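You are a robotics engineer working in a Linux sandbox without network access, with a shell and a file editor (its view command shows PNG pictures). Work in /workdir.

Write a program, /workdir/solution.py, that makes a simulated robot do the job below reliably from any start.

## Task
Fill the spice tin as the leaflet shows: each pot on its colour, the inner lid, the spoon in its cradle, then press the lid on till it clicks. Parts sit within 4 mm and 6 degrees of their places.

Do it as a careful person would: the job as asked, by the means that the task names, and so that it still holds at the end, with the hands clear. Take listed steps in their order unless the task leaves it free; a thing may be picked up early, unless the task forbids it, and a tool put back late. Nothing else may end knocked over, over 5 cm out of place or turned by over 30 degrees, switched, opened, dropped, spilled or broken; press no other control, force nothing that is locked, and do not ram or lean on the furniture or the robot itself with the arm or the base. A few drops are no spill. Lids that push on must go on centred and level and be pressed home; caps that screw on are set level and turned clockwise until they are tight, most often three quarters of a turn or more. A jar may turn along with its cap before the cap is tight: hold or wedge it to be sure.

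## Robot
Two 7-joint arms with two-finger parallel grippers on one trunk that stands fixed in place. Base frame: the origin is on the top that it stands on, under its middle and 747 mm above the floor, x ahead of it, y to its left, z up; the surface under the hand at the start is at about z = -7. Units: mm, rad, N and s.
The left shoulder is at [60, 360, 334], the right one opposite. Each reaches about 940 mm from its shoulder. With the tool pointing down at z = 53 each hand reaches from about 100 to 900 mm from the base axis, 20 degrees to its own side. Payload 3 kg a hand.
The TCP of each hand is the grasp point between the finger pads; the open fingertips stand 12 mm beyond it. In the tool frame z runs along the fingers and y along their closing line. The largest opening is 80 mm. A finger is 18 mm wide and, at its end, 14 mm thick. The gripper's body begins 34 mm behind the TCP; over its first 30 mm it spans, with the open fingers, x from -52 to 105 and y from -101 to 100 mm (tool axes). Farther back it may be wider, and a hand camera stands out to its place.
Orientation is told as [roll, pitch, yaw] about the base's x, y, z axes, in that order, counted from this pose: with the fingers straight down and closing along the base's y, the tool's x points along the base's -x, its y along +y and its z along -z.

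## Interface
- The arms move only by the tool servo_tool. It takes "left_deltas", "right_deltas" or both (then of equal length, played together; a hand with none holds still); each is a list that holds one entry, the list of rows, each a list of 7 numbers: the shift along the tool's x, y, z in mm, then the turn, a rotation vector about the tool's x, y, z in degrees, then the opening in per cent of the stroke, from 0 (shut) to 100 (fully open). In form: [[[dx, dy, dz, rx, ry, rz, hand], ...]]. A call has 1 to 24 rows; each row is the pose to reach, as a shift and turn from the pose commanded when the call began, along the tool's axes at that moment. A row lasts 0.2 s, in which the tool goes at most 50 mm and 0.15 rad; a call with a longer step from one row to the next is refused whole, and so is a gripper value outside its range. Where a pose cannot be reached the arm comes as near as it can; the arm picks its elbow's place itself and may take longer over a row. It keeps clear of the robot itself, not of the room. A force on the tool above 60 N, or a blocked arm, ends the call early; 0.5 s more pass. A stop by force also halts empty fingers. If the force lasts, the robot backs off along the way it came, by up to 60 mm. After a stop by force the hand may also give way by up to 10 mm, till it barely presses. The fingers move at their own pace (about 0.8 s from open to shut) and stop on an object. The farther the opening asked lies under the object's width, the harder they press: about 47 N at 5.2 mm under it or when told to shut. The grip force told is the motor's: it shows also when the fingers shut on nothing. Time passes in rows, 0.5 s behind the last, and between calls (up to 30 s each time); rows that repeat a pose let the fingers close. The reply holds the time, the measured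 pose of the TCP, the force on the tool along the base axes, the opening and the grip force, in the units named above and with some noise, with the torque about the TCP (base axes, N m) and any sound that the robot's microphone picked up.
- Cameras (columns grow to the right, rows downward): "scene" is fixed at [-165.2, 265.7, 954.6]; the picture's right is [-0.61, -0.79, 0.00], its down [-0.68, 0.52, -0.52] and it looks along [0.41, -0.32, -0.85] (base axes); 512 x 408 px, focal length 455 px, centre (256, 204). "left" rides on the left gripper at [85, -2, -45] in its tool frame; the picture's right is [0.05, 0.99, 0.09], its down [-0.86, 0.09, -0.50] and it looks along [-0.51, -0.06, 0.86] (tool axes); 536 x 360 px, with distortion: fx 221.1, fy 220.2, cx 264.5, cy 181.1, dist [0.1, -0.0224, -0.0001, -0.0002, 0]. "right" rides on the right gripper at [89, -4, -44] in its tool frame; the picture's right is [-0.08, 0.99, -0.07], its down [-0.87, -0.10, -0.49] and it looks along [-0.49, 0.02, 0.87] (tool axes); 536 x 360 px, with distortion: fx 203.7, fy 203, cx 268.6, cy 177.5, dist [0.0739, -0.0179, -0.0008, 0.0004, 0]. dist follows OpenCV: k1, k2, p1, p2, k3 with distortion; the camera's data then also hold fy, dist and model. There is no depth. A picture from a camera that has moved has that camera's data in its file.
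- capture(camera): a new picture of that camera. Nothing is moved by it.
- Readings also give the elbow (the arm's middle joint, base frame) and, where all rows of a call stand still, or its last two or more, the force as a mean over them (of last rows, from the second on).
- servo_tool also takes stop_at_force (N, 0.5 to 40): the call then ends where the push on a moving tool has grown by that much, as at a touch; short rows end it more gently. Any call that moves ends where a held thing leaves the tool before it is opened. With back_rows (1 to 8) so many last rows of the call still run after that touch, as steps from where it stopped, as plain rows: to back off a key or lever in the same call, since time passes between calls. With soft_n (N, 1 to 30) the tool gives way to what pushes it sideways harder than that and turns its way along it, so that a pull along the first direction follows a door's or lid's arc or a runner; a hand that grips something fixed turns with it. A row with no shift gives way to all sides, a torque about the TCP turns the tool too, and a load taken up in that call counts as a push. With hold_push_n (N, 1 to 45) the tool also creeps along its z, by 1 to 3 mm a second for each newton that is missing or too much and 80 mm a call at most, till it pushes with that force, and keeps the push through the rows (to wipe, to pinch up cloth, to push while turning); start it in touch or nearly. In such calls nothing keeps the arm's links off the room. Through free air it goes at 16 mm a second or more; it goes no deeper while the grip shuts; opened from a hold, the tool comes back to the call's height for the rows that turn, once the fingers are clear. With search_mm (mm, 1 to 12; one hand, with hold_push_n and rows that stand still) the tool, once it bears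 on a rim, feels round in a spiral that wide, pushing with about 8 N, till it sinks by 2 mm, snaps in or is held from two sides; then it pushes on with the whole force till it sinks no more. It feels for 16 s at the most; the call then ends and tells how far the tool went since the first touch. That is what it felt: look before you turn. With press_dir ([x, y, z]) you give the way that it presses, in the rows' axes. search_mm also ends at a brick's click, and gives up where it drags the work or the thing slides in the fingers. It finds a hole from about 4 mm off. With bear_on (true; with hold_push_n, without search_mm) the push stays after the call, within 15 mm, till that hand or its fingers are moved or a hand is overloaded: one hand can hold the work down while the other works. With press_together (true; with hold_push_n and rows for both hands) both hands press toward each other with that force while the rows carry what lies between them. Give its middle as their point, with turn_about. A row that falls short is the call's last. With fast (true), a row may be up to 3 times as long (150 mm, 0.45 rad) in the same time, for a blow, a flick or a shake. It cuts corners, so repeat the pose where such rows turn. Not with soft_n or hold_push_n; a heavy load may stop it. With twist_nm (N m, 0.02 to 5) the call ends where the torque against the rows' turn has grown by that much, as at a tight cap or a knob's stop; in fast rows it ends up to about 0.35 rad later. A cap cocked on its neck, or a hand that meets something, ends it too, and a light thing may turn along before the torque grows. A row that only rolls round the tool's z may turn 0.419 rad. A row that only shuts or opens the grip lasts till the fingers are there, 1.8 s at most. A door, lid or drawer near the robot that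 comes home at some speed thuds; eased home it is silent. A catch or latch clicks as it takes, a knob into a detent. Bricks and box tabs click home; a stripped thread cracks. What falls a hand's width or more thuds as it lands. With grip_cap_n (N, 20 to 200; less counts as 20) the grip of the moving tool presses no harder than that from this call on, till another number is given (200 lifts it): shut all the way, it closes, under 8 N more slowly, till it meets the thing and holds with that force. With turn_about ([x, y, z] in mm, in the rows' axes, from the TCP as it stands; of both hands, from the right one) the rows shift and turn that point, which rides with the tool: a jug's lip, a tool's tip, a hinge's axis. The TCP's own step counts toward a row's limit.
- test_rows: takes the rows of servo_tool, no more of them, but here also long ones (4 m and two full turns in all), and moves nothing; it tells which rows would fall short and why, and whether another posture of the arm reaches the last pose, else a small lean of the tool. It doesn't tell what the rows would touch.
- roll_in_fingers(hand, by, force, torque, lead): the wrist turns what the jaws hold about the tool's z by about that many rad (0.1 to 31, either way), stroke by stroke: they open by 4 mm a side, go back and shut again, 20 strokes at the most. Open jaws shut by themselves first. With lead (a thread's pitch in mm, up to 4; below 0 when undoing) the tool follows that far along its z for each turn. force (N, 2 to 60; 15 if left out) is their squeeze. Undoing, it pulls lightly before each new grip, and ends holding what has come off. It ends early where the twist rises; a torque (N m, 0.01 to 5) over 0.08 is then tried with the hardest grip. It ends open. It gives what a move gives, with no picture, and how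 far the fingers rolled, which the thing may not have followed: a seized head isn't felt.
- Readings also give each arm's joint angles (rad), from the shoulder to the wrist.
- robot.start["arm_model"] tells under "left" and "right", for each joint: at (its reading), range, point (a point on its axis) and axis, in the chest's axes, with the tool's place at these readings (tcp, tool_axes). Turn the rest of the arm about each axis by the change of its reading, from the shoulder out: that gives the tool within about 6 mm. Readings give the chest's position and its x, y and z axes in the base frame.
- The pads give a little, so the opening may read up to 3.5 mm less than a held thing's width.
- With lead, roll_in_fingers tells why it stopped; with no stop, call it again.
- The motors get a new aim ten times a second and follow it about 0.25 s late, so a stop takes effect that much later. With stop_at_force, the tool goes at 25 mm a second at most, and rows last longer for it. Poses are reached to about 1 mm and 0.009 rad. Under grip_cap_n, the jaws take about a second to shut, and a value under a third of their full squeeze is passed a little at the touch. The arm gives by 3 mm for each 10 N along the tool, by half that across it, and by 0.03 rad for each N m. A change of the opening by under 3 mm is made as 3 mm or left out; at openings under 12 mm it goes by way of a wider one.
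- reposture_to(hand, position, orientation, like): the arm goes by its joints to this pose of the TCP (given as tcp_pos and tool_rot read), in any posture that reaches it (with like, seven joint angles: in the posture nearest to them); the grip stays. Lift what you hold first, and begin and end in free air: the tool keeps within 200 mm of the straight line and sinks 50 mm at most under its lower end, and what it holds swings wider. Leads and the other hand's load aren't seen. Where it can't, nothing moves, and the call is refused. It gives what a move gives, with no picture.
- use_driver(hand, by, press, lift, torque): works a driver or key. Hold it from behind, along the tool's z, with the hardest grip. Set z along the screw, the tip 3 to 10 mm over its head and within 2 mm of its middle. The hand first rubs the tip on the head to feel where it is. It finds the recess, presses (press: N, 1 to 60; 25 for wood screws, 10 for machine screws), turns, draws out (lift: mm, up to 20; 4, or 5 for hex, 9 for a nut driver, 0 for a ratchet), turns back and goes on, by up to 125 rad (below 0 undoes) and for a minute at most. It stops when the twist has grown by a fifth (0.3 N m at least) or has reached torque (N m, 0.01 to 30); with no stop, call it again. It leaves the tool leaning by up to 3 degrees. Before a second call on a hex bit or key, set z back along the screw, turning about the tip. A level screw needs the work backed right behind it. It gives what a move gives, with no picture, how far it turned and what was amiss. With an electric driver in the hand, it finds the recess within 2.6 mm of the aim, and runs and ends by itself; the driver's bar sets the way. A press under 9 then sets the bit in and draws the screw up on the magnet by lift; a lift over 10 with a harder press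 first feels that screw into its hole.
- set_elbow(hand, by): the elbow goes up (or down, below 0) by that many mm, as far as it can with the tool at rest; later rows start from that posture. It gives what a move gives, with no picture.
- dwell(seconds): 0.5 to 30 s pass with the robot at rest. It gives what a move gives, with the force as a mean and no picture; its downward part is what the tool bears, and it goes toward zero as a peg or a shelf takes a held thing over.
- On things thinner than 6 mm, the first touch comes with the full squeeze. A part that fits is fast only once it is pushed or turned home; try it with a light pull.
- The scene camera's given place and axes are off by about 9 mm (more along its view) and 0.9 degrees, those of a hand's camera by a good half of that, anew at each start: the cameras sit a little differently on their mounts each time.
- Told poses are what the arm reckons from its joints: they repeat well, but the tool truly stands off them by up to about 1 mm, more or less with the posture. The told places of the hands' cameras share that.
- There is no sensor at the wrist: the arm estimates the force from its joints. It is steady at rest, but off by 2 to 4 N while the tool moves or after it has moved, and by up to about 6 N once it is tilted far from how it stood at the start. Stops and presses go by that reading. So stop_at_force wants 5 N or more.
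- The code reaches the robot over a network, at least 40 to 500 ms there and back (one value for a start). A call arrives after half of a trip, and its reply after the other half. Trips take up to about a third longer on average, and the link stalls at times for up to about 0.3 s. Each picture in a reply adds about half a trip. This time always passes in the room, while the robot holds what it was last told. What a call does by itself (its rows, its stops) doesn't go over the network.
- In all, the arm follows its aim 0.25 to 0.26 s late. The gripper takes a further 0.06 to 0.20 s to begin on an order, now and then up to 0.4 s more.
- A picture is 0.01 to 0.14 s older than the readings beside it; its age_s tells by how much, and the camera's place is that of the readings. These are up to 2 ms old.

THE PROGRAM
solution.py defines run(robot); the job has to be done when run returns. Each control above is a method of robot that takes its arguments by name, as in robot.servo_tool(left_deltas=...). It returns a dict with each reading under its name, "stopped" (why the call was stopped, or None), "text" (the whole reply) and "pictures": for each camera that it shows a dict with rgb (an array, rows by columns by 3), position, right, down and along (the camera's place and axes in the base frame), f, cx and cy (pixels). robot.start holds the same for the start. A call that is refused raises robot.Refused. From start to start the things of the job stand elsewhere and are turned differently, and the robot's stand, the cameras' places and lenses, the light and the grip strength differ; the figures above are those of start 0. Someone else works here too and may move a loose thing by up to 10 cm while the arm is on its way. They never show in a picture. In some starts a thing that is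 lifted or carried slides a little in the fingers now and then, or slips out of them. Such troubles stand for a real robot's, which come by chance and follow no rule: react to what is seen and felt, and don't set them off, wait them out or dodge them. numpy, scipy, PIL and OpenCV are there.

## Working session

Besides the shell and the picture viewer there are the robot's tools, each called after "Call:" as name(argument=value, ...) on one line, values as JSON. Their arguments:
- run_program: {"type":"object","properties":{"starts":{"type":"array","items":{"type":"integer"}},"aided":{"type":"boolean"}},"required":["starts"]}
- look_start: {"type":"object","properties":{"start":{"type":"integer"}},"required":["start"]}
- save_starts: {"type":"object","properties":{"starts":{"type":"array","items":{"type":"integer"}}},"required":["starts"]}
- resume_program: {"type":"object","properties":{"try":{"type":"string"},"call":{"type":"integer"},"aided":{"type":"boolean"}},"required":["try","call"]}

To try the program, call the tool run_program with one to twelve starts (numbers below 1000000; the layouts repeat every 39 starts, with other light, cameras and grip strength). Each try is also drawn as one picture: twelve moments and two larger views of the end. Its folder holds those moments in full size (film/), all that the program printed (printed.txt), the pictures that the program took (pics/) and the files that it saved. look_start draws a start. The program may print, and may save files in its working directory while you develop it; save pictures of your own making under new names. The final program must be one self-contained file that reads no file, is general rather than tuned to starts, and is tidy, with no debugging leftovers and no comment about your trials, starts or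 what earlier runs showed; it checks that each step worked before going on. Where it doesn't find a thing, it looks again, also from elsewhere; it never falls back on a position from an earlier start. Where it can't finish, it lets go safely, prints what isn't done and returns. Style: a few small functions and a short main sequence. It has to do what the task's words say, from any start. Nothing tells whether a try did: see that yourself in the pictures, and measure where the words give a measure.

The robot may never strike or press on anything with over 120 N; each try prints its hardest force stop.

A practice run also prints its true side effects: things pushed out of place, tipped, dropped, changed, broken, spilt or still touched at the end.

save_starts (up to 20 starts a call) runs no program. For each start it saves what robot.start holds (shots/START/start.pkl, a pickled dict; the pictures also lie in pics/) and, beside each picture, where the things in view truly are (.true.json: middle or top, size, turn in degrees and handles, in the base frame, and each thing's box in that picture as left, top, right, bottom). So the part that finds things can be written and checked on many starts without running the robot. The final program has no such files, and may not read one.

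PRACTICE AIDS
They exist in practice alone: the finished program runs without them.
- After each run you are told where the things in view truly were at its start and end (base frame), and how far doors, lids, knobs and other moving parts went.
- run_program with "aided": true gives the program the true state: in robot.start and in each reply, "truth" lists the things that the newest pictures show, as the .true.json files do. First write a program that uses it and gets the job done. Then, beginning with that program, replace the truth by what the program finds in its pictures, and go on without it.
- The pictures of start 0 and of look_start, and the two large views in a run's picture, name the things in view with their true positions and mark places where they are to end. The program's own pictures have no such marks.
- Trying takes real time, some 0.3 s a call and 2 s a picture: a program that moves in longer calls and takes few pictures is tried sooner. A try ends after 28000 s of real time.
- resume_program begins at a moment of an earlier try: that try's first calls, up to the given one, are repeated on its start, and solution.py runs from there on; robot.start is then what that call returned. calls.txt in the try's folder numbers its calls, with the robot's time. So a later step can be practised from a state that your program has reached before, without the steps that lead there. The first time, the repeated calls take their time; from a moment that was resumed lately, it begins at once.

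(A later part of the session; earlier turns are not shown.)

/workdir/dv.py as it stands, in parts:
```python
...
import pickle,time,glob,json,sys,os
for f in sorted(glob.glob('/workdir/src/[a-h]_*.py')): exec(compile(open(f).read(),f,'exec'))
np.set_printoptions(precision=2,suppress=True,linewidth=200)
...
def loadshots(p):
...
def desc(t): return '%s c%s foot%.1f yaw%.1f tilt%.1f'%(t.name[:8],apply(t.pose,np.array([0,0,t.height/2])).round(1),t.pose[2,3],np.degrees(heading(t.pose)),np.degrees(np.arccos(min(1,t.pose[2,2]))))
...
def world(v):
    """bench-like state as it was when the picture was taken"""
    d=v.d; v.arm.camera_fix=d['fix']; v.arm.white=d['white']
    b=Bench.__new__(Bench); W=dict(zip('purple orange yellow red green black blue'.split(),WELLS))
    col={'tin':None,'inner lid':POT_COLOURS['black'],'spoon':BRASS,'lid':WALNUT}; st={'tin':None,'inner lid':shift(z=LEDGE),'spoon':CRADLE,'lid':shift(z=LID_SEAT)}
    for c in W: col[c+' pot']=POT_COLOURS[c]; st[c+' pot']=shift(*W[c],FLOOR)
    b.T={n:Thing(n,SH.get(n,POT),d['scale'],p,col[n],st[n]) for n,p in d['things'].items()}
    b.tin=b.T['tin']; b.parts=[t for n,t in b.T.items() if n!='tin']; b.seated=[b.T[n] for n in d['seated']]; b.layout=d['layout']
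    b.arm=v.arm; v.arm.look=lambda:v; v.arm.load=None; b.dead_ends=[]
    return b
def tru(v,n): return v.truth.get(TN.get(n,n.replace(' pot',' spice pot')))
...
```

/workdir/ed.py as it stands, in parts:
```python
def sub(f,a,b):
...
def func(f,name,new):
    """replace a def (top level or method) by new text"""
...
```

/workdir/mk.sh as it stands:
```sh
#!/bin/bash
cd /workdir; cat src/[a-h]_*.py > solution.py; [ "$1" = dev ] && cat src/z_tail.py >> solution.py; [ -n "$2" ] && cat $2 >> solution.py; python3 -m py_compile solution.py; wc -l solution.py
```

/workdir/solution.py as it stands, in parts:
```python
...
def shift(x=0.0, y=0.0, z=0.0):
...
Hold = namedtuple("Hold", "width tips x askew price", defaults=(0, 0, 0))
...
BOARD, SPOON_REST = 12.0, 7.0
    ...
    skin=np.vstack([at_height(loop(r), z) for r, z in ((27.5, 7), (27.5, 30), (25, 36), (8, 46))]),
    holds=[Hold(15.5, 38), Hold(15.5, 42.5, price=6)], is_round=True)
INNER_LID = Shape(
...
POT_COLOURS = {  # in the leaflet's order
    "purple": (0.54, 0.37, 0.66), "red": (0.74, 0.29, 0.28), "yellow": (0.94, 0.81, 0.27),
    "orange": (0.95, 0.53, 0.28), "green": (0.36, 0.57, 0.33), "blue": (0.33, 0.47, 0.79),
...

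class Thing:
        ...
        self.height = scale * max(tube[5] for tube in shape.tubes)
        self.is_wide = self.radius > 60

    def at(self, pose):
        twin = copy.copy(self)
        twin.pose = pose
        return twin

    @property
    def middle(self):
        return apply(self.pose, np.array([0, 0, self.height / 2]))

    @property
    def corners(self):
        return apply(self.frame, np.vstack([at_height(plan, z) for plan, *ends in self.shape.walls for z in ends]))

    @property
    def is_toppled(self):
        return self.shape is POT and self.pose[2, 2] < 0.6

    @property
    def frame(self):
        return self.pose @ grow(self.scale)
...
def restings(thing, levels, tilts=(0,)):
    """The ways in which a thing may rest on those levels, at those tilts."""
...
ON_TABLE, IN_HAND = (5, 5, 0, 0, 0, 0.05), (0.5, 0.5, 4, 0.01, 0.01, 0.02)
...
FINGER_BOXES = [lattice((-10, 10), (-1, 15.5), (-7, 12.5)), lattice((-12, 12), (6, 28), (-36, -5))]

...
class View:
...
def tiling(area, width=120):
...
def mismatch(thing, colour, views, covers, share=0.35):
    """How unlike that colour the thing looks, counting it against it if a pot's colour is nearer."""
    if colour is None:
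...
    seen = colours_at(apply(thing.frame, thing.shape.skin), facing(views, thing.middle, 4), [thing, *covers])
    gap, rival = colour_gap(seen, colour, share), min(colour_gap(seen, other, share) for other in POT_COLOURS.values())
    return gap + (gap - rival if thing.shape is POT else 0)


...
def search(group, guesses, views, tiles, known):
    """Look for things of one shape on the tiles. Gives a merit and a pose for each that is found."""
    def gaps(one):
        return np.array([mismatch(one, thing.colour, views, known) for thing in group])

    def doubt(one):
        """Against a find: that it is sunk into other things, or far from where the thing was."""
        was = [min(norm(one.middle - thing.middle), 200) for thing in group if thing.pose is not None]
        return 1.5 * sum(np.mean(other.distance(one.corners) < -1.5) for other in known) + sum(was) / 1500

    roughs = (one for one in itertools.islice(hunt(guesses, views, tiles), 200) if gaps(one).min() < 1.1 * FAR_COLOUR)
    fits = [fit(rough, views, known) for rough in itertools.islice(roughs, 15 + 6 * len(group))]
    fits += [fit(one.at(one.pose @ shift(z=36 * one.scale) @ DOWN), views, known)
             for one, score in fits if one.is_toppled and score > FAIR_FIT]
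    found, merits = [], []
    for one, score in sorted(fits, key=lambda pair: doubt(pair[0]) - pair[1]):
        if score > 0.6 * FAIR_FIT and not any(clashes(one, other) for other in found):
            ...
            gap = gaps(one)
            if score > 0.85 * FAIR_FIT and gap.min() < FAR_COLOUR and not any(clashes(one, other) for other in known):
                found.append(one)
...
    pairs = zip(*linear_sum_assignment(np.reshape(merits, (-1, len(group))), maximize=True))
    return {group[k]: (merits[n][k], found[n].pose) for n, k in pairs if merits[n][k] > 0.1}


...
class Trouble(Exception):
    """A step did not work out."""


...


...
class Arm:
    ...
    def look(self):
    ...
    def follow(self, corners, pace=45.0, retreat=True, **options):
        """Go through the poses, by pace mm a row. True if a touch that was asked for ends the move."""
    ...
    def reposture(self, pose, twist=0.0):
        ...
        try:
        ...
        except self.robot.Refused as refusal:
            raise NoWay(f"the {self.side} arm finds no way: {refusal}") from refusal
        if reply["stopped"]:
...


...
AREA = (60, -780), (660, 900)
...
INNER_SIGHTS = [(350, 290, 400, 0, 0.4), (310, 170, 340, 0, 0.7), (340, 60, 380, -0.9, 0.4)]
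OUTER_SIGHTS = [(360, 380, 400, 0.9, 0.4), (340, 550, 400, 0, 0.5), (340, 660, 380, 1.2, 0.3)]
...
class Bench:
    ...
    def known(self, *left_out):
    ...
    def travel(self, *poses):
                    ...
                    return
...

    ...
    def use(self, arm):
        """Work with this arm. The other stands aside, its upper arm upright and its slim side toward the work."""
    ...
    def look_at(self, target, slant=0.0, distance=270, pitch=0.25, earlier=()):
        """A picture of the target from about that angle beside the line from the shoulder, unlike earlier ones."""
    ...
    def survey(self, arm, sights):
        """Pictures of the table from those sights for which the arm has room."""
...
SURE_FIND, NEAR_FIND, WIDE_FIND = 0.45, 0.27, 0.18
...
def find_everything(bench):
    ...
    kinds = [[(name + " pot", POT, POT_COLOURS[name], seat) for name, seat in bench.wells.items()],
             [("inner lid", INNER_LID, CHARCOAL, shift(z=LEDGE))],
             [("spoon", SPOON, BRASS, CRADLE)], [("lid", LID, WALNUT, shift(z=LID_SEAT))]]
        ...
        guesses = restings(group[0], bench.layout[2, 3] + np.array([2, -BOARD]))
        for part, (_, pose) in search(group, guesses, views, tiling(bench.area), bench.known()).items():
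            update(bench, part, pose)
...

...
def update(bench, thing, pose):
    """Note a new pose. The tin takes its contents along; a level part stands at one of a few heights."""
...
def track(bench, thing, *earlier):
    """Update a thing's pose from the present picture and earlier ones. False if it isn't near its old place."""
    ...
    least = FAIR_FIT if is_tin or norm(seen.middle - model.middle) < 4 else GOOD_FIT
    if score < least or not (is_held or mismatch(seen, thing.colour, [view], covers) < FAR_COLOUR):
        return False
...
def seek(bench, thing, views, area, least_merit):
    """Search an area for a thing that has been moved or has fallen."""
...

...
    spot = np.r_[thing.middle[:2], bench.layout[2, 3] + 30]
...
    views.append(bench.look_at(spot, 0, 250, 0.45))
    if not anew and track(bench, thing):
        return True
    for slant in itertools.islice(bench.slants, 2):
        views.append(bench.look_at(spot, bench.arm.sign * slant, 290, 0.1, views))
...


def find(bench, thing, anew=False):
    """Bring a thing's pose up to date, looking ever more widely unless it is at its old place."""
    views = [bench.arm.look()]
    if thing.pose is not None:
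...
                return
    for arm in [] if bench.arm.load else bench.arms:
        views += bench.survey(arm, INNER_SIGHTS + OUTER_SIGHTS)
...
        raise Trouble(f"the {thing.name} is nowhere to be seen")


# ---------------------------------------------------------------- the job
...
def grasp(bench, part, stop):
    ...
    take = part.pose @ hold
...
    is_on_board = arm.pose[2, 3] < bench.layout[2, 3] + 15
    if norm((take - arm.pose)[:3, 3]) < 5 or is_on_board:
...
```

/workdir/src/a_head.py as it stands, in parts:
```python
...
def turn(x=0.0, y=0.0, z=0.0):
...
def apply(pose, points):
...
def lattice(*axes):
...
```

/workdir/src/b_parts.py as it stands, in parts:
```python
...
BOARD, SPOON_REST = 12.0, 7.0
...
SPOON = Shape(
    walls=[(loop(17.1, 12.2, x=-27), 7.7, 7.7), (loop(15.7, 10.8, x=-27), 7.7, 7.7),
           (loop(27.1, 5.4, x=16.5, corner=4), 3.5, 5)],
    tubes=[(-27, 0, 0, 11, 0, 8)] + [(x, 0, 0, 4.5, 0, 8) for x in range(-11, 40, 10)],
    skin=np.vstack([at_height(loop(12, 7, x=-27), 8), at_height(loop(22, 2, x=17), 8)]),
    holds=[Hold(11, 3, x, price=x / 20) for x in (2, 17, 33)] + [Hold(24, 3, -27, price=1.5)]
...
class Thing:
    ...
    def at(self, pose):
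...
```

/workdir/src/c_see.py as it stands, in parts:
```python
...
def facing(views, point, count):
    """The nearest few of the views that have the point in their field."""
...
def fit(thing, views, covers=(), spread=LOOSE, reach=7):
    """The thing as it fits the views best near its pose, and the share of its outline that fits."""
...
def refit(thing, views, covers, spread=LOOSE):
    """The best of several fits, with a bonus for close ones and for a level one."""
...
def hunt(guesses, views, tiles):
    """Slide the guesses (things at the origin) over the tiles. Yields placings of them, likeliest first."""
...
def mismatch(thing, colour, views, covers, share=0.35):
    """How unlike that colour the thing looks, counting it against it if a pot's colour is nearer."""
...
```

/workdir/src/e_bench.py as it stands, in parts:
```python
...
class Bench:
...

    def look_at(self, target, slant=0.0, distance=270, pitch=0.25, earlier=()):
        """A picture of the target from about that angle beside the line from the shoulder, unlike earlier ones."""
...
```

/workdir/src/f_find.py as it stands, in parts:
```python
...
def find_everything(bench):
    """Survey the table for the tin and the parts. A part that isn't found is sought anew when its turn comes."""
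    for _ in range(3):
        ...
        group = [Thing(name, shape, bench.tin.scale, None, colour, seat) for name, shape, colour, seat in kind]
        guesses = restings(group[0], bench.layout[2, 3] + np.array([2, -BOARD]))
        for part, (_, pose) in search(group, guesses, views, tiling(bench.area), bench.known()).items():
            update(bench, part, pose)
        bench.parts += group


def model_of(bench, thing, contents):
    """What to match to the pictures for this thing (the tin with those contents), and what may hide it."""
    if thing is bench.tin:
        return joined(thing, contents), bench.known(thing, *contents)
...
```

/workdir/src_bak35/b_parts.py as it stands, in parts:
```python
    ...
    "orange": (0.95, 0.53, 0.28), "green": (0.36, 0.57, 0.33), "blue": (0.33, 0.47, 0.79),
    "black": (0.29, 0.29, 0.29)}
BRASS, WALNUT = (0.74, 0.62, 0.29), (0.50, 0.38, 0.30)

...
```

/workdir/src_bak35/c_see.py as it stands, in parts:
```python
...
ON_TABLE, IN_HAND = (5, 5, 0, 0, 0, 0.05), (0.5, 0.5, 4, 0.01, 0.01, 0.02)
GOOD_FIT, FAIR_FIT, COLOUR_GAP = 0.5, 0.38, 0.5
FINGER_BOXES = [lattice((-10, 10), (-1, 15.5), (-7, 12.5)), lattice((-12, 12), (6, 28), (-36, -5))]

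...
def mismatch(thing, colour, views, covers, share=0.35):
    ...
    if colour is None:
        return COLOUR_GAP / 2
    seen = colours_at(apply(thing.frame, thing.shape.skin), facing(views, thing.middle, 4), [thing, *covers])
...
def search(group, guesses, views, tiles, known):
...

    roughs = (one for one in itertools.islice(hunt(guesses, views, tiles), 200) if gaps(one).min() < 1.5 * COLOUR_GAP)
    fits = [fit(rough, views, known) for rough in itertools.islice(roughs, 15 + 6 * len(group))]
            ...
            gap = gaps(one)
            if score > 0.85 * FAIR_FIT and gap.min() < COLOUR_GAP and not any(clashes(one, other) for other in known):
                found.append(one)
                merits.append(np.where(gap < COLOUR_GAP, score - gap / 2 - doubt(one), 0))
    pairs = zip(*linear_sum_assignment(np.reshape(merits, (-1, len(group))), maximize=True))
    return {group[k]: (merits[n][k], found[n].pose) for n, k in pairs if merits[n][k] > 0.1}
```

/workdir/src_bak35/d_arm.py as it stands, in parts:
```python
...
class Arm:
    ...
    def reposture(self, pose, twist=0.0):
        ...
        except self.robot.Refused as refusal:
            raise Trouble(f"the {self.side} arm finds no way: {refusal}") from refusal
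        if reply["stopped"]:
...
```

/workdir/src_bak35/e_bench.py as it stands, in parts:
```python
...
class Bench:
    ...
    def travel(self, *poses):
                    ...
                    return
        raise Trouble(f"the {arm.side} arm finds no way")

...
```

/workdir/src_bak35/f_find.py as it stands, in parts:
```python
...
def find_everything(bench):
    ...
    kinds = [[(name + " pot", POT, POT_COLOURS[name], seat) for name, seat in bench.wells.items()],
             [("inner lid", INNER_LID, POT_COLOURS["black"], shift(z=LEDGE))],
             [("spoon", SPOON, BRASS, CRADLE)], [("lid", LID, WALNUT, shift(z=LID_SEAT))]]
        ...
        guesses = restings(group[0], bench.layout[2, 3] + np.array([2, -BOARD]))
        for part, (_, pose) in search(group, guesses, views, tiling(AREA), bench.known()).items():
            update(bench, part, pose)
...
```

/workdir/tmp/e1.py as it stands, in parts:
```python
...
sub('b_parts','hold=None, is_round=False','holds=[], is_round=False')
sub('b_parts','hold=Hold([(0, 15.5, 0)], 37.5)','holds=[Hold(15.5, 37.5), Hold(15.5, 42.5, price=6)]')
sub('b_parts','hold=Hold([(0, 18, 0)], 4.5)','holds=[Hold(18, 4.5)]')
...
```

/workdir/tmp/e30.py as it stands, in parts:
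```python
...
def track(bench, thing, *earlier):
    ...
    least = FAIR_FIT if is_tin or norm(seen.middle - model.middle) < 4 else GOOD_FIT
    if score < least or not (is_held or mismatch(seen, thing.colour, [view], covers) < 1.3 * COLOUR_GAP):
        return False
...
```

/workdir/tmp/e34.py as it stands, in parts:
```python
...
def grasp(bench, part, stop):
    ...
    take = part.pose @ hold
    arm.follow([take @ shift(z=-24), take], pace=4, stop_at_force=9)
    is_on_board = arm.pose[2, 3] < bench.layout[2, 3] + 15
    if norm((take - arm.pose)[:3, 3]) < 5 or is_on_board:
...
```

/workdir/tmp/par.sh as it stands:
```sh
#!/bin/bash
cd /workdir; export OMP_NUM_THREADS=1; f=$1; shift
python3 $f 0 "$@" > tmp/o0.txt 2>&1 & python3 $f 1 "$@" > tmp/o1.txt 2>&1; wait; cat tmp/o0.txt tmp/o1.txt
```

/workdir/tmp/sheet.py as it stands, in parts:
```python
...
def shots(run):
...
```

Call:
resume_program(try="035_start1025", call=175)

```text
start 1025: the program ran to its end; ended at 325 s after 4 calls; force stops 1, the hardest at 60 N; side effects: spice cardamom is still touched; picture: runs/037_start1025/film.png
truly, at the start (base frame, mm): yellow spice pot middle [486.0, 67.0, 36.0], turned 33.0 degrees; red spice pot middle [501.0, -73.0, 36.0], turned 39.0 degrees; green spice pot middle [334.0, 300.0, 24.0], turned 64.0 degrees; black spice pot middle [279.0, 161.0, 36.0], turned 60.0 degrees; blue spice pot middle [331.0, 203.0, 36.0], turned 148.0 degrees; orange spice pot middle [277.0, 59.0, 36.0], turned -116.0 degrees; purple spice pot middle [446.0, 273.0, 24.0], turned -90.0 degrees; flat inner lid middle [415.0, -306.0, 19.0], turned 6.0 degrees; brass spice spoon middle [224.0, -286.0, 20.0], turned -93.0 degrees; spice tin lid middle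 [229.0, -564.0, 29.0], turned 159.0 degrees; leaflet middle [628.0, -167.0, 131.0], turned -93.0 degrees
truly, at the end (base frame, mm): yellow spice pot middle [370.0, -125.0, 40.0], turned 36.0 degrees; red spice pot middle [372.0, -62.0, 40.0], turned -99.0 degrees; green spice pot middle [334.0, 300.0, 24.0], turned 64.0 degrees; black spice pot middle [279.0, 161.0, 36.0], turned 60.0 degrees; blue spice pot middle [331.0, 203.0, 36.0], turned 148.0 degrees; orange spice pot middle [314.0, -155.0, 40.0], turned -121.0 degrees; purple spice pot middle [317.0, -91.0, 40.0], turned -92.0 degrees; flat inner lid middle [415.0, -306.0, 19.0], turned 6.0 degrees; brass spice spoon middle [224.0, -286.0, 20.0], turned -93.0 degrees; spice tin lid middle [229.0, -564.0, 29.0], turned 159.0 degrees; green t-shirt middle [375.0, -836.0, 1.0], its own corners (two of the hem, then the upper outer ends) [[214.0, -1033.0, 0.0], [515.0, -1048.0, 1.0], [609.0, -746.0, 1.0], [150.0, -724.0, 1.0]], the middle of its top edge [383.0, -656.0, 0.0], 100% lying open; steel spice tin middle [317.0, -91.0, 46.0], turned -93.0 degrees
clock: 317.9
left_tcp_pos: [333.6, 298.7, 48.6]
left_tool_rot: [0.0, 0.345, -0.693]
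left_force: [-0.1, -2.2, 0.2]
left_torque: [0.31, -0.01, 0.01]
left_opening: 30.2
left_grip_force: 0.1
left_joint angles: [-0.012, 0.124, 0.237, 2.854, -0.379, 0.51, -0.101]
left_elbow: [178.8, 341.9, 638.0]
left joints allow a turn about the tool's z of: [3.665, -2.269]
head pan, tilt: [-0.511, 1.049]
stops so far: 1, the hardest at 60 N
stopped in row 9 (left hand): the force on the tool passed its limit at 60 N (the readings are from after the stop); the commanded pose is now the measured one
[[-2.86234, 2.86234], [-1.72788, 1.72788], [-2.86234, 2.86234], [0.10472, 3.03687], [-2.86234, 2.86234], [-0.57596, 3.12414], [-3.64774, 2.07694]]
[333.6, 298.5, 48.5] [-0.7, -2.6, 3.4] [0.29, 0.04, -0.03] None
[333.3, 298.6, 48.5] [-0.3, -3.2, 4.9] [0.3, 0.08, -0.06] None
[332.9, 298.6, 48.3] [-2.3, -1.7, 8.6] [0.15, 0.17, 0.02] None
[333.3, 298.8, 48.3] [1.9, -0.2, 11.8] [0.39, 0.0, -0.02] None
```

```bash
cd /workdir && ./mk.sh
```

```text
1311 solution.py
```

```bash
cd /workdir && rm -rf src_bak35 && cp -r src src_bak35 && cat > tmp/e42.py <<'EOF'
from ed import *
# gentle end of the descent
sub('g_job','''    arm.follow([take @ shift(z=-24), take], pace=4, stop_at_force=9)
''','''    arm.follow([take @ shift(z=-back) for back in (24, 7, 4.5, 2.5, 1, 0)], pace=4, stop_at_force=9)
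''')
sub('b_parts','Hold(15.5, 37.5)','Hold(15.5, 38)')
# colour
sub('b_parts','''    "black": (0.29, 0.29, 0.29)}
BRASS, WALNUT = (0.74, 0.62, 0.29), (0.50, 0.38, 0.30)''','''    "black": (0.32, 0.30, 0.28)}
BRASS, WALNUT, CHARCOAL = (0.74, 0.62, 0.29), (0.50, 0.38, 0.30), (0.29, 0.29, 0.29)''')
sub('f_find','INNER_LID, POT_COLOURS["black"],','INNER_LID, CHARCOAL,')
sub('c_see','GOOD_FIT, FAIR_FIT, COLOUR_GAP = 0.5, 0.38, 0.5\n','GOOD_FIT, FAIR_FIT, CLOSE_COLOUR, FAR_COLOUR = 0.5, 0.38, 0.5, 0.7\n')
sub('c_see','return COLOUR_GAP / 2','return CLOSE_COLOUR / 2')
sub('c_see','if gaps(one).min() < 1.5 * COLOUR_GAP)','if gaps(one).min() < 1.1 * FAR_COLOUR)')
sub('c_see','gap.min() < COLOUR_GAP and','gap.min() < FAR_COLOUR and')
sub('c_see','''                merits.append(np.where(gap < COLOUR_GAP, score - gap / 2 - doubt(one), 0))
''','''                merits.append(np.maximum(score - gap / 2 - 1.3 * np.maximum(gap - CLOSE_COLOUR, 0) - doubt(one), 0))
''')
sub('f_find','< 1.3 * COLOUR_GAP)','< FAR_COLOUR)')
# looking again
func('f_find','find','''
def find_nearby(bench, thing, views, anew):
    """Look for a thing round its old place, from several sides. Adds its pictures to the views."""
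    spot = np.r_[thing.middle[:2], bench.layout[2, 3] + 30]
    if not bench.arm.load:
        bench.use(min(bench.arms, key=lambda arm: norm(spot - arm.shoulder) + 450 * (arm is not bench.arm)))
    views.append(bench.look_at(spot, 0, 250, 0.45))
    if not anew and track(bench, thing):
        return True
    for slant in itertools.islice(bench.slants, 2):
        views.append(bench.look_at(spot, bench.arm.sign * slant, 290, 0.1, views))
    return seek(bench, thing, views, (spot[:2] - 180, spot[:2] + 180), NEAR_FIND)


def find(bench, thing, anew=False):
    """Bring a thing's pose up to date, looking ever more widely unless it is at its old place."""
    views = [bench.arm.look()]
    if thing.pose is not None:
        with suppress(NoWay):
            if (not anew and track(bench, thing)) or find_nearby(bench, thing, views, anew):
                return
    for arm in [] if bench.arm.load else bench.arms:
        views += bench.survey(arm, INNER_SIGHTS + OUTER_SIGHTS)
    if not seek(bench, thing, views, bench.area, WIDE_FIND):
        raise Trouble(f"the {thing.name} is nowhere to be seen")
''')
sub('f_find','search(group, guesses, views, tiling(AREA), bench.known())','search(group, guesses, views, tiling(bench.area), bench.known())')
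sub('d_arm','''    """A step did not work out."""
''','''    """A step did not work out."""


class NoWay(Trouble):
    """An arm can't get to where it is wanted."""
''')
sub('d_arm','raise Trouble(f"the {self.side} arm finds no way: {refusal}")','raise NoWay(f"the {self.side} arm finds no way: {refusal}")')
sub('e_bench','raise Trouble(f"the {arm.side} arm finds no way")','raise NoWay(f"the {arm.side} arm finds no way")')
sub('e_bench','''    @property
    def clearance(self):''','''    @property
    def area(self):
        """The stretch of the table on which parts are sought: what the hands can work on beside the tin."""
        return np.clip([self.layout[:2, 3] - 720, self.layout[:2, 3] + 720], *AREA)

    @property
    def clearance(self):''')
EOF
PYTHONPATH=. python3 tmp/e42.py && ./mk.sh && grep -n COLOUR_GAP solution.py; awk 'length>120' solution.py
cat > tmp/v4.py <<'EOF'
"""replay the first survey's search for the parts"""
import sys; sys.path.insert(0,'/workdir')
from dv import *
runs=sorted(sum((glob.glob('runs/%s_*'%a) for a in sys.argv[2:]),[]))[int(sys.argv[1])::2]
for run in runs:
    arms,V,T=loadshots(run+'/shots.pkl'); n0=next(i for i,v in enumerate(V) if len(v.d['things'])>3)
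    b=world(V[n0]); P=b.parts; b.parts=[]; out=''; t0=time.process_time()
    for p in P: p.pose=None
    for group in (P[:7],P[7:8],P[8:9],P[9:]):
        g=restings(group[0],b.layout[2,3]+np.array([2,-BOARD]))
        for part,(m,pose) in search(group,g,V[:n0],tiling(b.area),b.known()).items(): update(b,part,pose); part.m=m
        b.parts+=group
    for p in P:
        t=[tru(v,p.name) for v in V[:n0] if tru(v,p.name)]
        if p.pose is None: out+=' %s MISSING'%p.name
        elif t and min(norm(p.middle-x['centre']) for x in t)>6: out+=' %s e%.0f'%(p.name,norm(p.middle-t[-1]['centre']))
    w=min((p for p in P if p.pose is not None),key=lambda p:p.m)
    print(run[14:],'%s%.2f'%(w.name[:3],w.m),out,end=' | ',flush=True)
print()
EOF
timeout 570 tmp/par.sh tmp/v4.py 036 032 030
```

```text
1326 solution.py
102 spo0.45  | 112 yel0.44  | 115 spo0.44  | 121 spo0.50  | 132 spo0.56  | 140 spo0.53  | 157 lid0.51  | 163 spo0.48  | 170 red0.24  | 181 bla0.60  | 1025 spo0.58  | 
107 spo0.49  | 113 red0.32  | 120 ora0.41  | 124 spo0.51  | 134 bla0.47  | 143 red0.27  | 160 bla0.52  | 165 lid0.53  | 175 lid0.55  | 193 spo0.58  | 1029 bla0.53  | 
```

```bash
cd /workdir && sed -i "s/'inner lid':POT_COLOURS\['black'\]/'inner lid':CHARCOAL/" dv.py && timeout 575 tmp/par.sh tmp/v4.py 027 028 029
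```

```text
(no output)
```

```bash
cd /workdir && timeout 575 tmp/par.sh tmp/s4.py 028 029 030 032 | cut -c1-330
```

```text
028_start14 | red T1>T1 t20 2s | red T0>T0 t20 2s | red T0>T1 t20 2s | red T1>T1 t20 2s
029_start20 | red T0>T0 t18 2s | bla T0>T0 t0 1s
029_start30 | ora F58>T1 t0 3s | inn T0>T0 t0 5s
029_start49 | gre T1>T1 t0 1s
030_start102 | lid T0>T0 t0 1s
030_start112 | ora T1>T1 t0 2s
030_start115 | yel T2>T2 t0 1s
030_start121 | spo T0>T0 t0 23s
030_start132 | lid T2>T2 t5 1s
030_start140 | ora T2>T2 t0 1s
032_start157 | bla T1>T1 t0 1s | inn T1>T1 t0 6s | inn T1>T1 t0 5s
032_start163 | spo T0>T0 t0 4s
032_start170 | red T0>T0 t17 2s
028_start10 | ora T1>T1 t0 2s | lid T2>T2 t0 1s
029_start19 | blu T1>T1 t0 1s
029_start25 | spo T2>T2 t8 20s
029_start37 | yel T1>T1 t0 1s | yel T1>T1 t0 1s | bla T0>T0 t0 2s | spo T4>T4 t0 22s | spo T12>T14 t0 6s | spo T1>T1 t0 4s
029_start53 | red T1>T1 t0 1s
030_start107 | spo T1>T1 t0 4s | spo T1>T1 t0 4s
030_start113 | bla T0>T0 t0 1s
030_start120 | inn T0>T1 t0 5s
030_start124 | ora T0>T0 t90 10s | ora T1>T1 t0 1s | spo T0>T0 t0 4s | spo T2>T2 t0 4s | spo T0>T0 t0 4s | spo T2>T2 t0 4s | spo T3>T3 t0 4s | spo T0>T1 t0 4s | spo T2>T2 t0 4s | spo T2>T2 t0 4s | spo T2>T2 t0 4s
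030_start134 | blu T1>T1 t0 1s | blu T0>T0 t0 1s | spo T0>T0 t0 8s | spo T1>T1 t0 7s
030_start143 | red T13>T13 t90 35s | red T1>T1 t90 35s | red T0>T1 t0 2s | yel T1>T1 t0 2s
032_start160 | pur T1>T1 t0 1s | yel T1>T1 t0 1s | yel T1>T1 t0 1s | inn T0>T0 t25 11s | spo T1>T1 t0 4s
032_start165 | red T1>T1 t0 2s
```

```bash
cd /workdir && pkill -f tmp/v4.py; export OMP_NUM_THREADS=1; for k in 0 1; do python3 tmp/v"4".py $k 027 028 029 > tmp/v4_$k.txt 2>&1 & done; wait; cat tmp/v4_0.txt tmp/v4_1.txt
```

```text
Still running in the background as job /tmp/bash_jobs.1000/c6ea8b1c5ea5 (pid 11651).
```

```bash
cd /workdir && cat tmp/v4_0.txt tmp/v4_1.txt; ./mk.sh; md5sum solution.py
```

```text
1 lid0.58  | 16 lid0.54  | 22 bla0.63  | 32 red0.51  | 36 spo0.54  | 0 bla0.56  | 14 spo0.52  | 22 bla0.58  | 5 spo0.52  | 8 spo0.58  | 11 bla0.62  | 13 bla0.43  | 19 spo0.52  | 25 spo0.47  | 33 lid0.48  | 49 lid0.59  | 
14 spo0.57  | 21 spo0.54  | 27 spo0.25  orange pot e6 spoon e301 | 35 lid0.45  red pot MISSING | 38 spo0.55  | 10 lid0.59  | 2 ora0.53  | 38 spo0.53  | 6 bla0.62  | 9 spo0.51  | 12 lid0.47  | 18 spo0.40  | 20 red0.30  | 30 spo0.50  | 37 spo0.53  | 53 spo0.53  | 
1326 solution.py
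fc80b1d9547291caf5053c8b82298aca  solution.py
```

```bash
cd /workdir && ./lg.py 027_start27 027_start35 | cut -c1-420; cat > tmp/v5.py <<'EOF'
import sys; sys.path.insert(0,'/workdir')
from dv import *
tiles=[]
for run,name in (('runs/027_start27','spoon'),('runs/027_start35','red pot')):
    arms,V,T=loadshots(run+'/shots.pkl'); n0=next(i for i,v in enumerate(V) if len(v.d['things'])>3); vs=V[:n0]
    b=world(V[n0]); p=b.T[name]; x=[tru(v,name) for v in V if tru(v,name)][0]; c=x['centre']; t=p.at(shift(*c)@turn(z=np.radians(x['yaw']))@shift(z=-p.height/2)); known=b.known(p)
    print(n0,c,x['tilt'],'views',[(V.index(v),int(norm(v.pose[:3,3]-c))) for v in facing(vs,t.middle,5)])
    one,sc=refit(t,vs,known); print(desc(one),sc,'gap',mismatch(one,p.colour,vs,known))
EOF
python3 tmp/v5.py
```

```text
== 027_start27
 s1.052/sc0.81 s1.053/sc0.83 | 71 pur: L | 136 red: L | 169 yel: L | 204 ora: L | 242 gre: L | 278 blu: L | 313 bla: L | 360 inn: L | 405 spo: left STOPOVER spo [408. 667.9 5.9] c36 {#61 spoon held ok sc0.67 mm-1.00 e1.4 dt4} L {#66 spoon held ok sc0.57 mm-1.00 e2.2 dt4} dz3.4
504 lid: L (heard: snap) END 561.2 cpu 61.7
== 027_start35
 s0.949/sc0.79 s0.951/sc0.82 | 78 pur: L | 144 red: left STOPOVER red [231.3 508.5 8.6] c47 L | 215 yel: L | 250 ora: L - !!260.3 way to orange pot has changed!! <SEEK #41 T orange e1 tilt0/0> L | 316 gre: L | 355 blu: L | 395 bla: L =1.7/2.8 | 442 inn: L | 483 spo: left STOPOVER spo [389.6 591.8 8.6] c40 {#73 spoon held ok sc0.51 mm-1.00 e5.2 dt1} dz6.7 L dz3.0 =1.9/0.4 =2.0/2.1 =2.1/2.2
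584 lid: L (heard: snap) END 640.2 cpu 63.9
15 [222.0, 221.0, 17.0] 0 views [(8, 276), (12, 316), (14, 336), (13, 342), (1, 365)]
spoon c[221.  221.3  17.4] foot13.2 yaw-90.5 tilt0.0 0.5409259816542977 gap 0.08954797848090354
15 [136.0, 506.0, 29.0] 17 views [(12, 311), (6, 316), (14, 335), (11, 394), (8, 396)]
red pot c[137.9 505.9  29. ] foot3.9 yaw70.2 tilt0.0 0.2426882705687125 gap 0.12953021566336897
```

```bash
cd /workdir && sed -i "s#glob.glob('/workdir/src/\[a-h\]_\*.py')#glob.glob('/workdir/'+os.environ.get('SRC','src')+'/[a-h]_*.py')#; s/'inner lid':CHARCOAL/'inner lid':(0.29,0.29,0.29)/" dv.py && cat > tmp/v6.py <<'EOF'
import sys; sys.path.insert(0,'/workdir')
from dv import *
run,name=(('runs/027_start27','spoon'),('runs/027_start35','red pot'))[int(sys.argv[1])]
arms,V,T=loadshots(run+'/shots.pkl'); n0=next(i for i,v in enumerate(V) if len(v.d['things'])>3); vs=V[:n0]
b=world(V[n0]); p=b.T[name]; x=[tru(v,name) for v in V if tru(v,name)][0]; c=x['centre']; print(name,'logged',desc(p),c)
P=b.parts; group=[p] if name=='spoon' else P[:7]; known=[b.tin]+(P[:8] if name=='spoon' else [])
for q in group: q.pose=None
g=restings(p,b.layout[2,3]+np.array([2,-BOARD]))
for area in (AREA,b.area):
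    H=list(itertools.islice(hunt(g,vs,tiling(area)),200)); M=np.array([min(mismatch(h,q.colour,vs,known) for q in group) for h in H])
    print(np.ravel(area),len(H),'rank',[(k,int((M[:k]<.75).sum()),int((M[:k]<.77).sum()),round(float(M[k]),2),desc(fit(h,vs,known)[0]),round(float(fit(h,vs,known)[1]),2)) for k,h in enumerate(H) if norm(h.middle-c)<25])
    r=search(group,g,vs,tiling(area),known).get(p); print('  ->',r and (round(r[0],2),desc(p.at(r[1]))))
EOF
tmp/par.sh tmp/v6.py
```

```text
spoon logged spoon c[226.  220.6  16.5] foot12.3 yaw-79.9 tilt0.0 [222.0, 221.0, 17.0]
[  60 -780  660  900] 200 rank [(0, 0, 0, 0.12, 'spoon c[220.5 222.2   8.1] foot3.9 yaw-92.3 tilt9.3', 0.32), (1, 1, 1, 0.1, 'spoon c[220.5 222.4   7.9] foot3.7 yaw-92.1 tilt9.0', 0.32), (2, 2, 2, 0.16, 'spoon c[220.4 222.5   7.6] foot3.5 yaw-92.3 tilt8.8', 0.32), (3, 3, 3, 0.3, 'spoon c[231.3 224.4   9.1] foot4.9 yaw-72.1 tilt11.1', 0.28), (5, 5, 5, 0.21, 'spoon c[212.1 224.6  10.7] foot6.5 yaw-108.4 tilt9.3', 0.24), (7, 7, 7, 0.19, 'spoon c[225.4 222.5   8.2] foot4.0 yaw-83.9 tilt8.6', 0.33), (11, 11, 11, 0.12, 'spoon c[220.4 220.9   3.6] foot-0.6 yaw-94.1 tilt8.0', 0.3), (62, 49, 50, 0.86, 'spoon c[235.  225.7  11.2] foot7.1 yaw-65.9 tilt12.1', 0.21), (190, 118, 124, 0.24, 'spoon c[202.9 229.3   8.9] foot4.7 yaw-128.8 tilt5.8', 0.2)]
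  -> (np.float64(0.25), 'spoon c[501.  332.8   9.1] foot4.9 yaw84.6 tilt11.3')
[  60.   -291.26  660.    900.  ] 200 rank [(0, 0, 0, 0.12, 'spoon c[220.5 222.4   7.9] foot3.7 yaw-92.2 tilt9.0', 0.31), (1, 1, 1, 0.1, 'spoon c[220.5 222.4   7.9] foot3.7 yaw-92.1 tilt9.0', 0.33), (2, 2, 2, 0.16, 'spoon c[220.4 222.5   7.6] foot3.4 yaw-92.3 tilt8.7', 0.32), (3, 3, 3, 0.21, 'spoon c[211.9 224.   13.3] foot9.2 yaw-109.2 tilt12.5', 0.21), (4, 4, 4, 0.11, 'spoon c[218.5 213.1  -7.6] foot-11.6 yaw-93.4 tilt15.9', 0.26), (5, 5, 5, 0.18, 'spoon c[228.  223.5   9.2] foot5.1 yaw-78.9 tilt9.5', 0.28), (6, 6, 6, 0.19, 'spoon c[225.3 222.5   8.1] foot3.9 yaw-84.1 tilt8.4', 0.33), (150, 95, 99, 0.85, 'spoon c[235.1 225.8  11.1] foot7.0 yaw-65.7 tilt12.0', 0.2)]
  -> (np.float64(0.25), 'spoon c[501.2 332.6   8.9] foot4.8 yaw85.1 tilt11.0')
red pot logged red pot c[135.1 506.6  28. ] foot4.1 yaw3.2 tilt17.7 [136.0, 506.0, 29.0]
[  60 -780  660  900] 168 rank [(17, 17, 17, 0.13, 'red pot c[138.3 507.   27. ] foot2.1 yaw-0.4 tilt6.4', 0.3), (30, 30, 30, 0.12, 'red pot c[135.3 507.6  25.6] foot0.9 yaw-2.4 tilt10.5', 0.3)]
  -> None
[  60.  -370.2  660.   900. ] 177 rank [(30, 30, 30, 0.19, 'red pot c[141.4 502.6  31.3] foot6.6 yaw-2.7 tilt9.9', 0.22), (43, 43, 43, 0.1, 'red pot c[135.6 507.8  26.4] foot1.6 yaw3.0 tilt8.3', 0.25)]
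  -> None
```

```bash
cd /workdir && cat > tmp/e43.py <<'EOF'
from ed import *
sub('f_find','''        guesses = restings(group[0], bench.layout[2, 3] + np.array([2, -BOARD]))
''','''        levels = [2, -BOARD] + [SPOON_REST + 2] * (group[0].shape is SPOON)
        guesses = restings(group[0], bench.layout[2, 3] + np.array(levels))
''')
EOF
PYTHONPATH=. python3 tmp/e43.py; sed -i 's/np.array(\[2,-BOARD\])/np.array([2,-BOARD]+[9]*(group[0].shape is SPOON))/' tmp/v4.py tmp/v6.py; python3 tmp/v6.py 0 | grep -e '->'
cat > tmp/v7.py <<'EOF'
"""the wide search on survey pictures alone: tilted pots, the black pot, the spoon"""
import sys; sys.path.insert(0,'/workdir')
from dv import *
seen=set(); runs=[]
for r in sum((sorted(glob.glob('runs/%s_*'%a)) for a in '036 032 030 029 028 027'.split()),[]):
    k=int(r.split('start')[1])%39
    if k not in seen: seen.add(k); runs.append(r)
for run in runs[int(sys.argv[1])::2]:
    arms,V,T=loadshots(run+'/shots.pkl'); n0=next(i for i,v in enumerate(V) if len(v.d['things'])>3)
    b=world(V[n0]); vs=[v for v in V[:n0] if norm(apply(v.pose,np.array([0,0,220.]))-b.tin.middle)>50]; out='%s n%d'%(run[14:],len(vs))
    for p in b.parts:
        t=[tru(v,p.name) for v in V[:n0] if tru(v,p.name)]
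        if t and (p.shape is SPOON or p.name=='black pot' or t[0]['tilt']>6 ):
            was,p.pose=p.pose,None; t0=time.process_time(); r=seek(b,p,vs,b.area,WIDE_FIND)
            e=norm(p.middle-t[0]['centre']) if r else -1
            if not 0<=e<8: out+=' [%s t%d %s e%.0f]'%(p.name[:3],t[0]['tilt'],t[0]['centre'][:2],e)
            else: out+=' ok'
            p.pose=was
    print(out,end=' | ',flush=True)
print()
EOF
export OMP_NUM_THREADS=1; for k in 0 1; do python3 tmp/v7.py $k > tmp/v7_$k.txt 2>&1 & done; wait; cat tmp/v7_0.txt tmp/v7_1.txt
```

```text
  -> (np.float64(0.49), 'spoon c[221.4 222.   18.8] foot14.6 yaw-90.7 tilt0.0')
  -> (np.float64(0.5), 'spoon c[221.4 222.   18.8] foot14.6 yaw-90.7 tilt0.0')
Still running in the background as job /tmp/bash_jobs.1000/a4f644c925cc (pid 11891).
```

```bash
cd /workdir && cat tmp/v7_0.txt tmp/v7_1.txt
```

```text
1025 n11 ok ok | 157 n11 ok ok | 163 n11 ok ok | 170 n11 ok ok ok | 181 n11 ok ok | 102 n9 ok ok | 112 n9 ok [spo t0 [260.0, 143.0] e744] | 120 n9 ok ok ok | 140 n11 ok ok | 12 n11 ok ok ok | 18 n11 ok ok ok | 30 n11 ok ok | 49 n12 ok ok | 2 n11 ok ok ok ok | 38 n11 ok ok | 6 n11 ok ok ok | 16 n11 ok ok | 27 n9 ok ok | 36 n11 ok ok ok | 
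1029 n9 ok ok ok | 160 n11 ok ok | 165 n11 ok ok | 175 n11 ok [spo t0 [255.0, -251.0] e319] | 193 n11 ok ok | 107 n10 ok ok ok | 113 n9 ok ok ok | 134 n11 ok ok | 143 n11 ok ok ok | 13 n11 ok ok [spo t0 [237.0, -285.0] e990] | 20 n11 ok ok ok | 33 n11 ok ok ok | 0 n11 ok ok | 22 n12 ok ok | 5 n10 ok ok | 8 n12 ok ok | 21 n11 ok ok | 32 n11 ok ok | 
```

```bash
cd /workdir && cat > tmp/e44.py <<'EOF'
from ed import *
sub('e_bench','''    def look_at(self''','''    def use_nearer(self, spot):
        """Change to the other arm if the hand is empty and that arm is much nearer to the spot."""
        if not self.arm.load:
            self.use(min(self.arms, key=lambda arm: norm(spot - arm.shoulder) + 450 * (arm is not self.arm)))

    def look_at(self''')
sub('f_find','''    if not bench.arm.load:
        bench.use(min(bench.arms, key=lambda arm: norm(spot - arm.shoulder) + 450 * (arm is not bench.arm)))
''','''    bench.use_nearer(spot)
''')
sub('f_find','''def find(bench, thing, anew=False):''','''def comb(bench):
    """Pictures of the whole table: from high up, then from closer by and from other sides each time."""
    views = [view for arm in bench.arms for view in bench.survey(arm, INNER_SIGHTS + OUTER_SIGHTS)]
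    for spot in apply(bench.layout, lattice((400, 220, -200, -380), (-70, 90), [0])):
        with suppress(NoWay):
            bench.use_nearer(spot)
            views.append(bench.look_at(spot, bench.arm.sign * next(bench.slants), 290, 0.1))
    return views


def find(bench, thing, anew=False):''')
sub('f_find','''    for arm in [] if bench.arm.load else bench.arms:
        views += bench.survey(arm, INNER_SIGHTS + OUTER_SIGHTS)
''','''    if not bench.arm.load:
        views += comb(bench)
''')
sub('f_find','''        bench.parts += group
''','''        bench.parts += group
    for part in bench.parts:
        if part.pose is None:
            with suppress(Trouble):  # it is sought again when its turn comes
                find(bench, part)
''')
sub('f_find','''"""Survey the table for the tin and the parts. A part that isn't found is sought anew when its turn comes."""''','''"""Survey the table for the tin and the parts, and look again for any that is missing."""''')
EOF
PYTHONPATH=. python3 tmp/e44.py && cat > tmp/x6.py <<'EOF'

_search0 = search
def search(group, *a):
    r = _search0(group, *a)
    if len(_S['bench'].parts) < 10: r = {p: v for p, v in r.items() if p.name not in ('red pot', 'spoon')}
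    return r
_layer0 = put_in_layer
def put_in_layer(bench, layer):
    raise Trouble('test ends')
EOF
./mk.sh dev tmp/x6.py
```

```text
1421 solution.py
```

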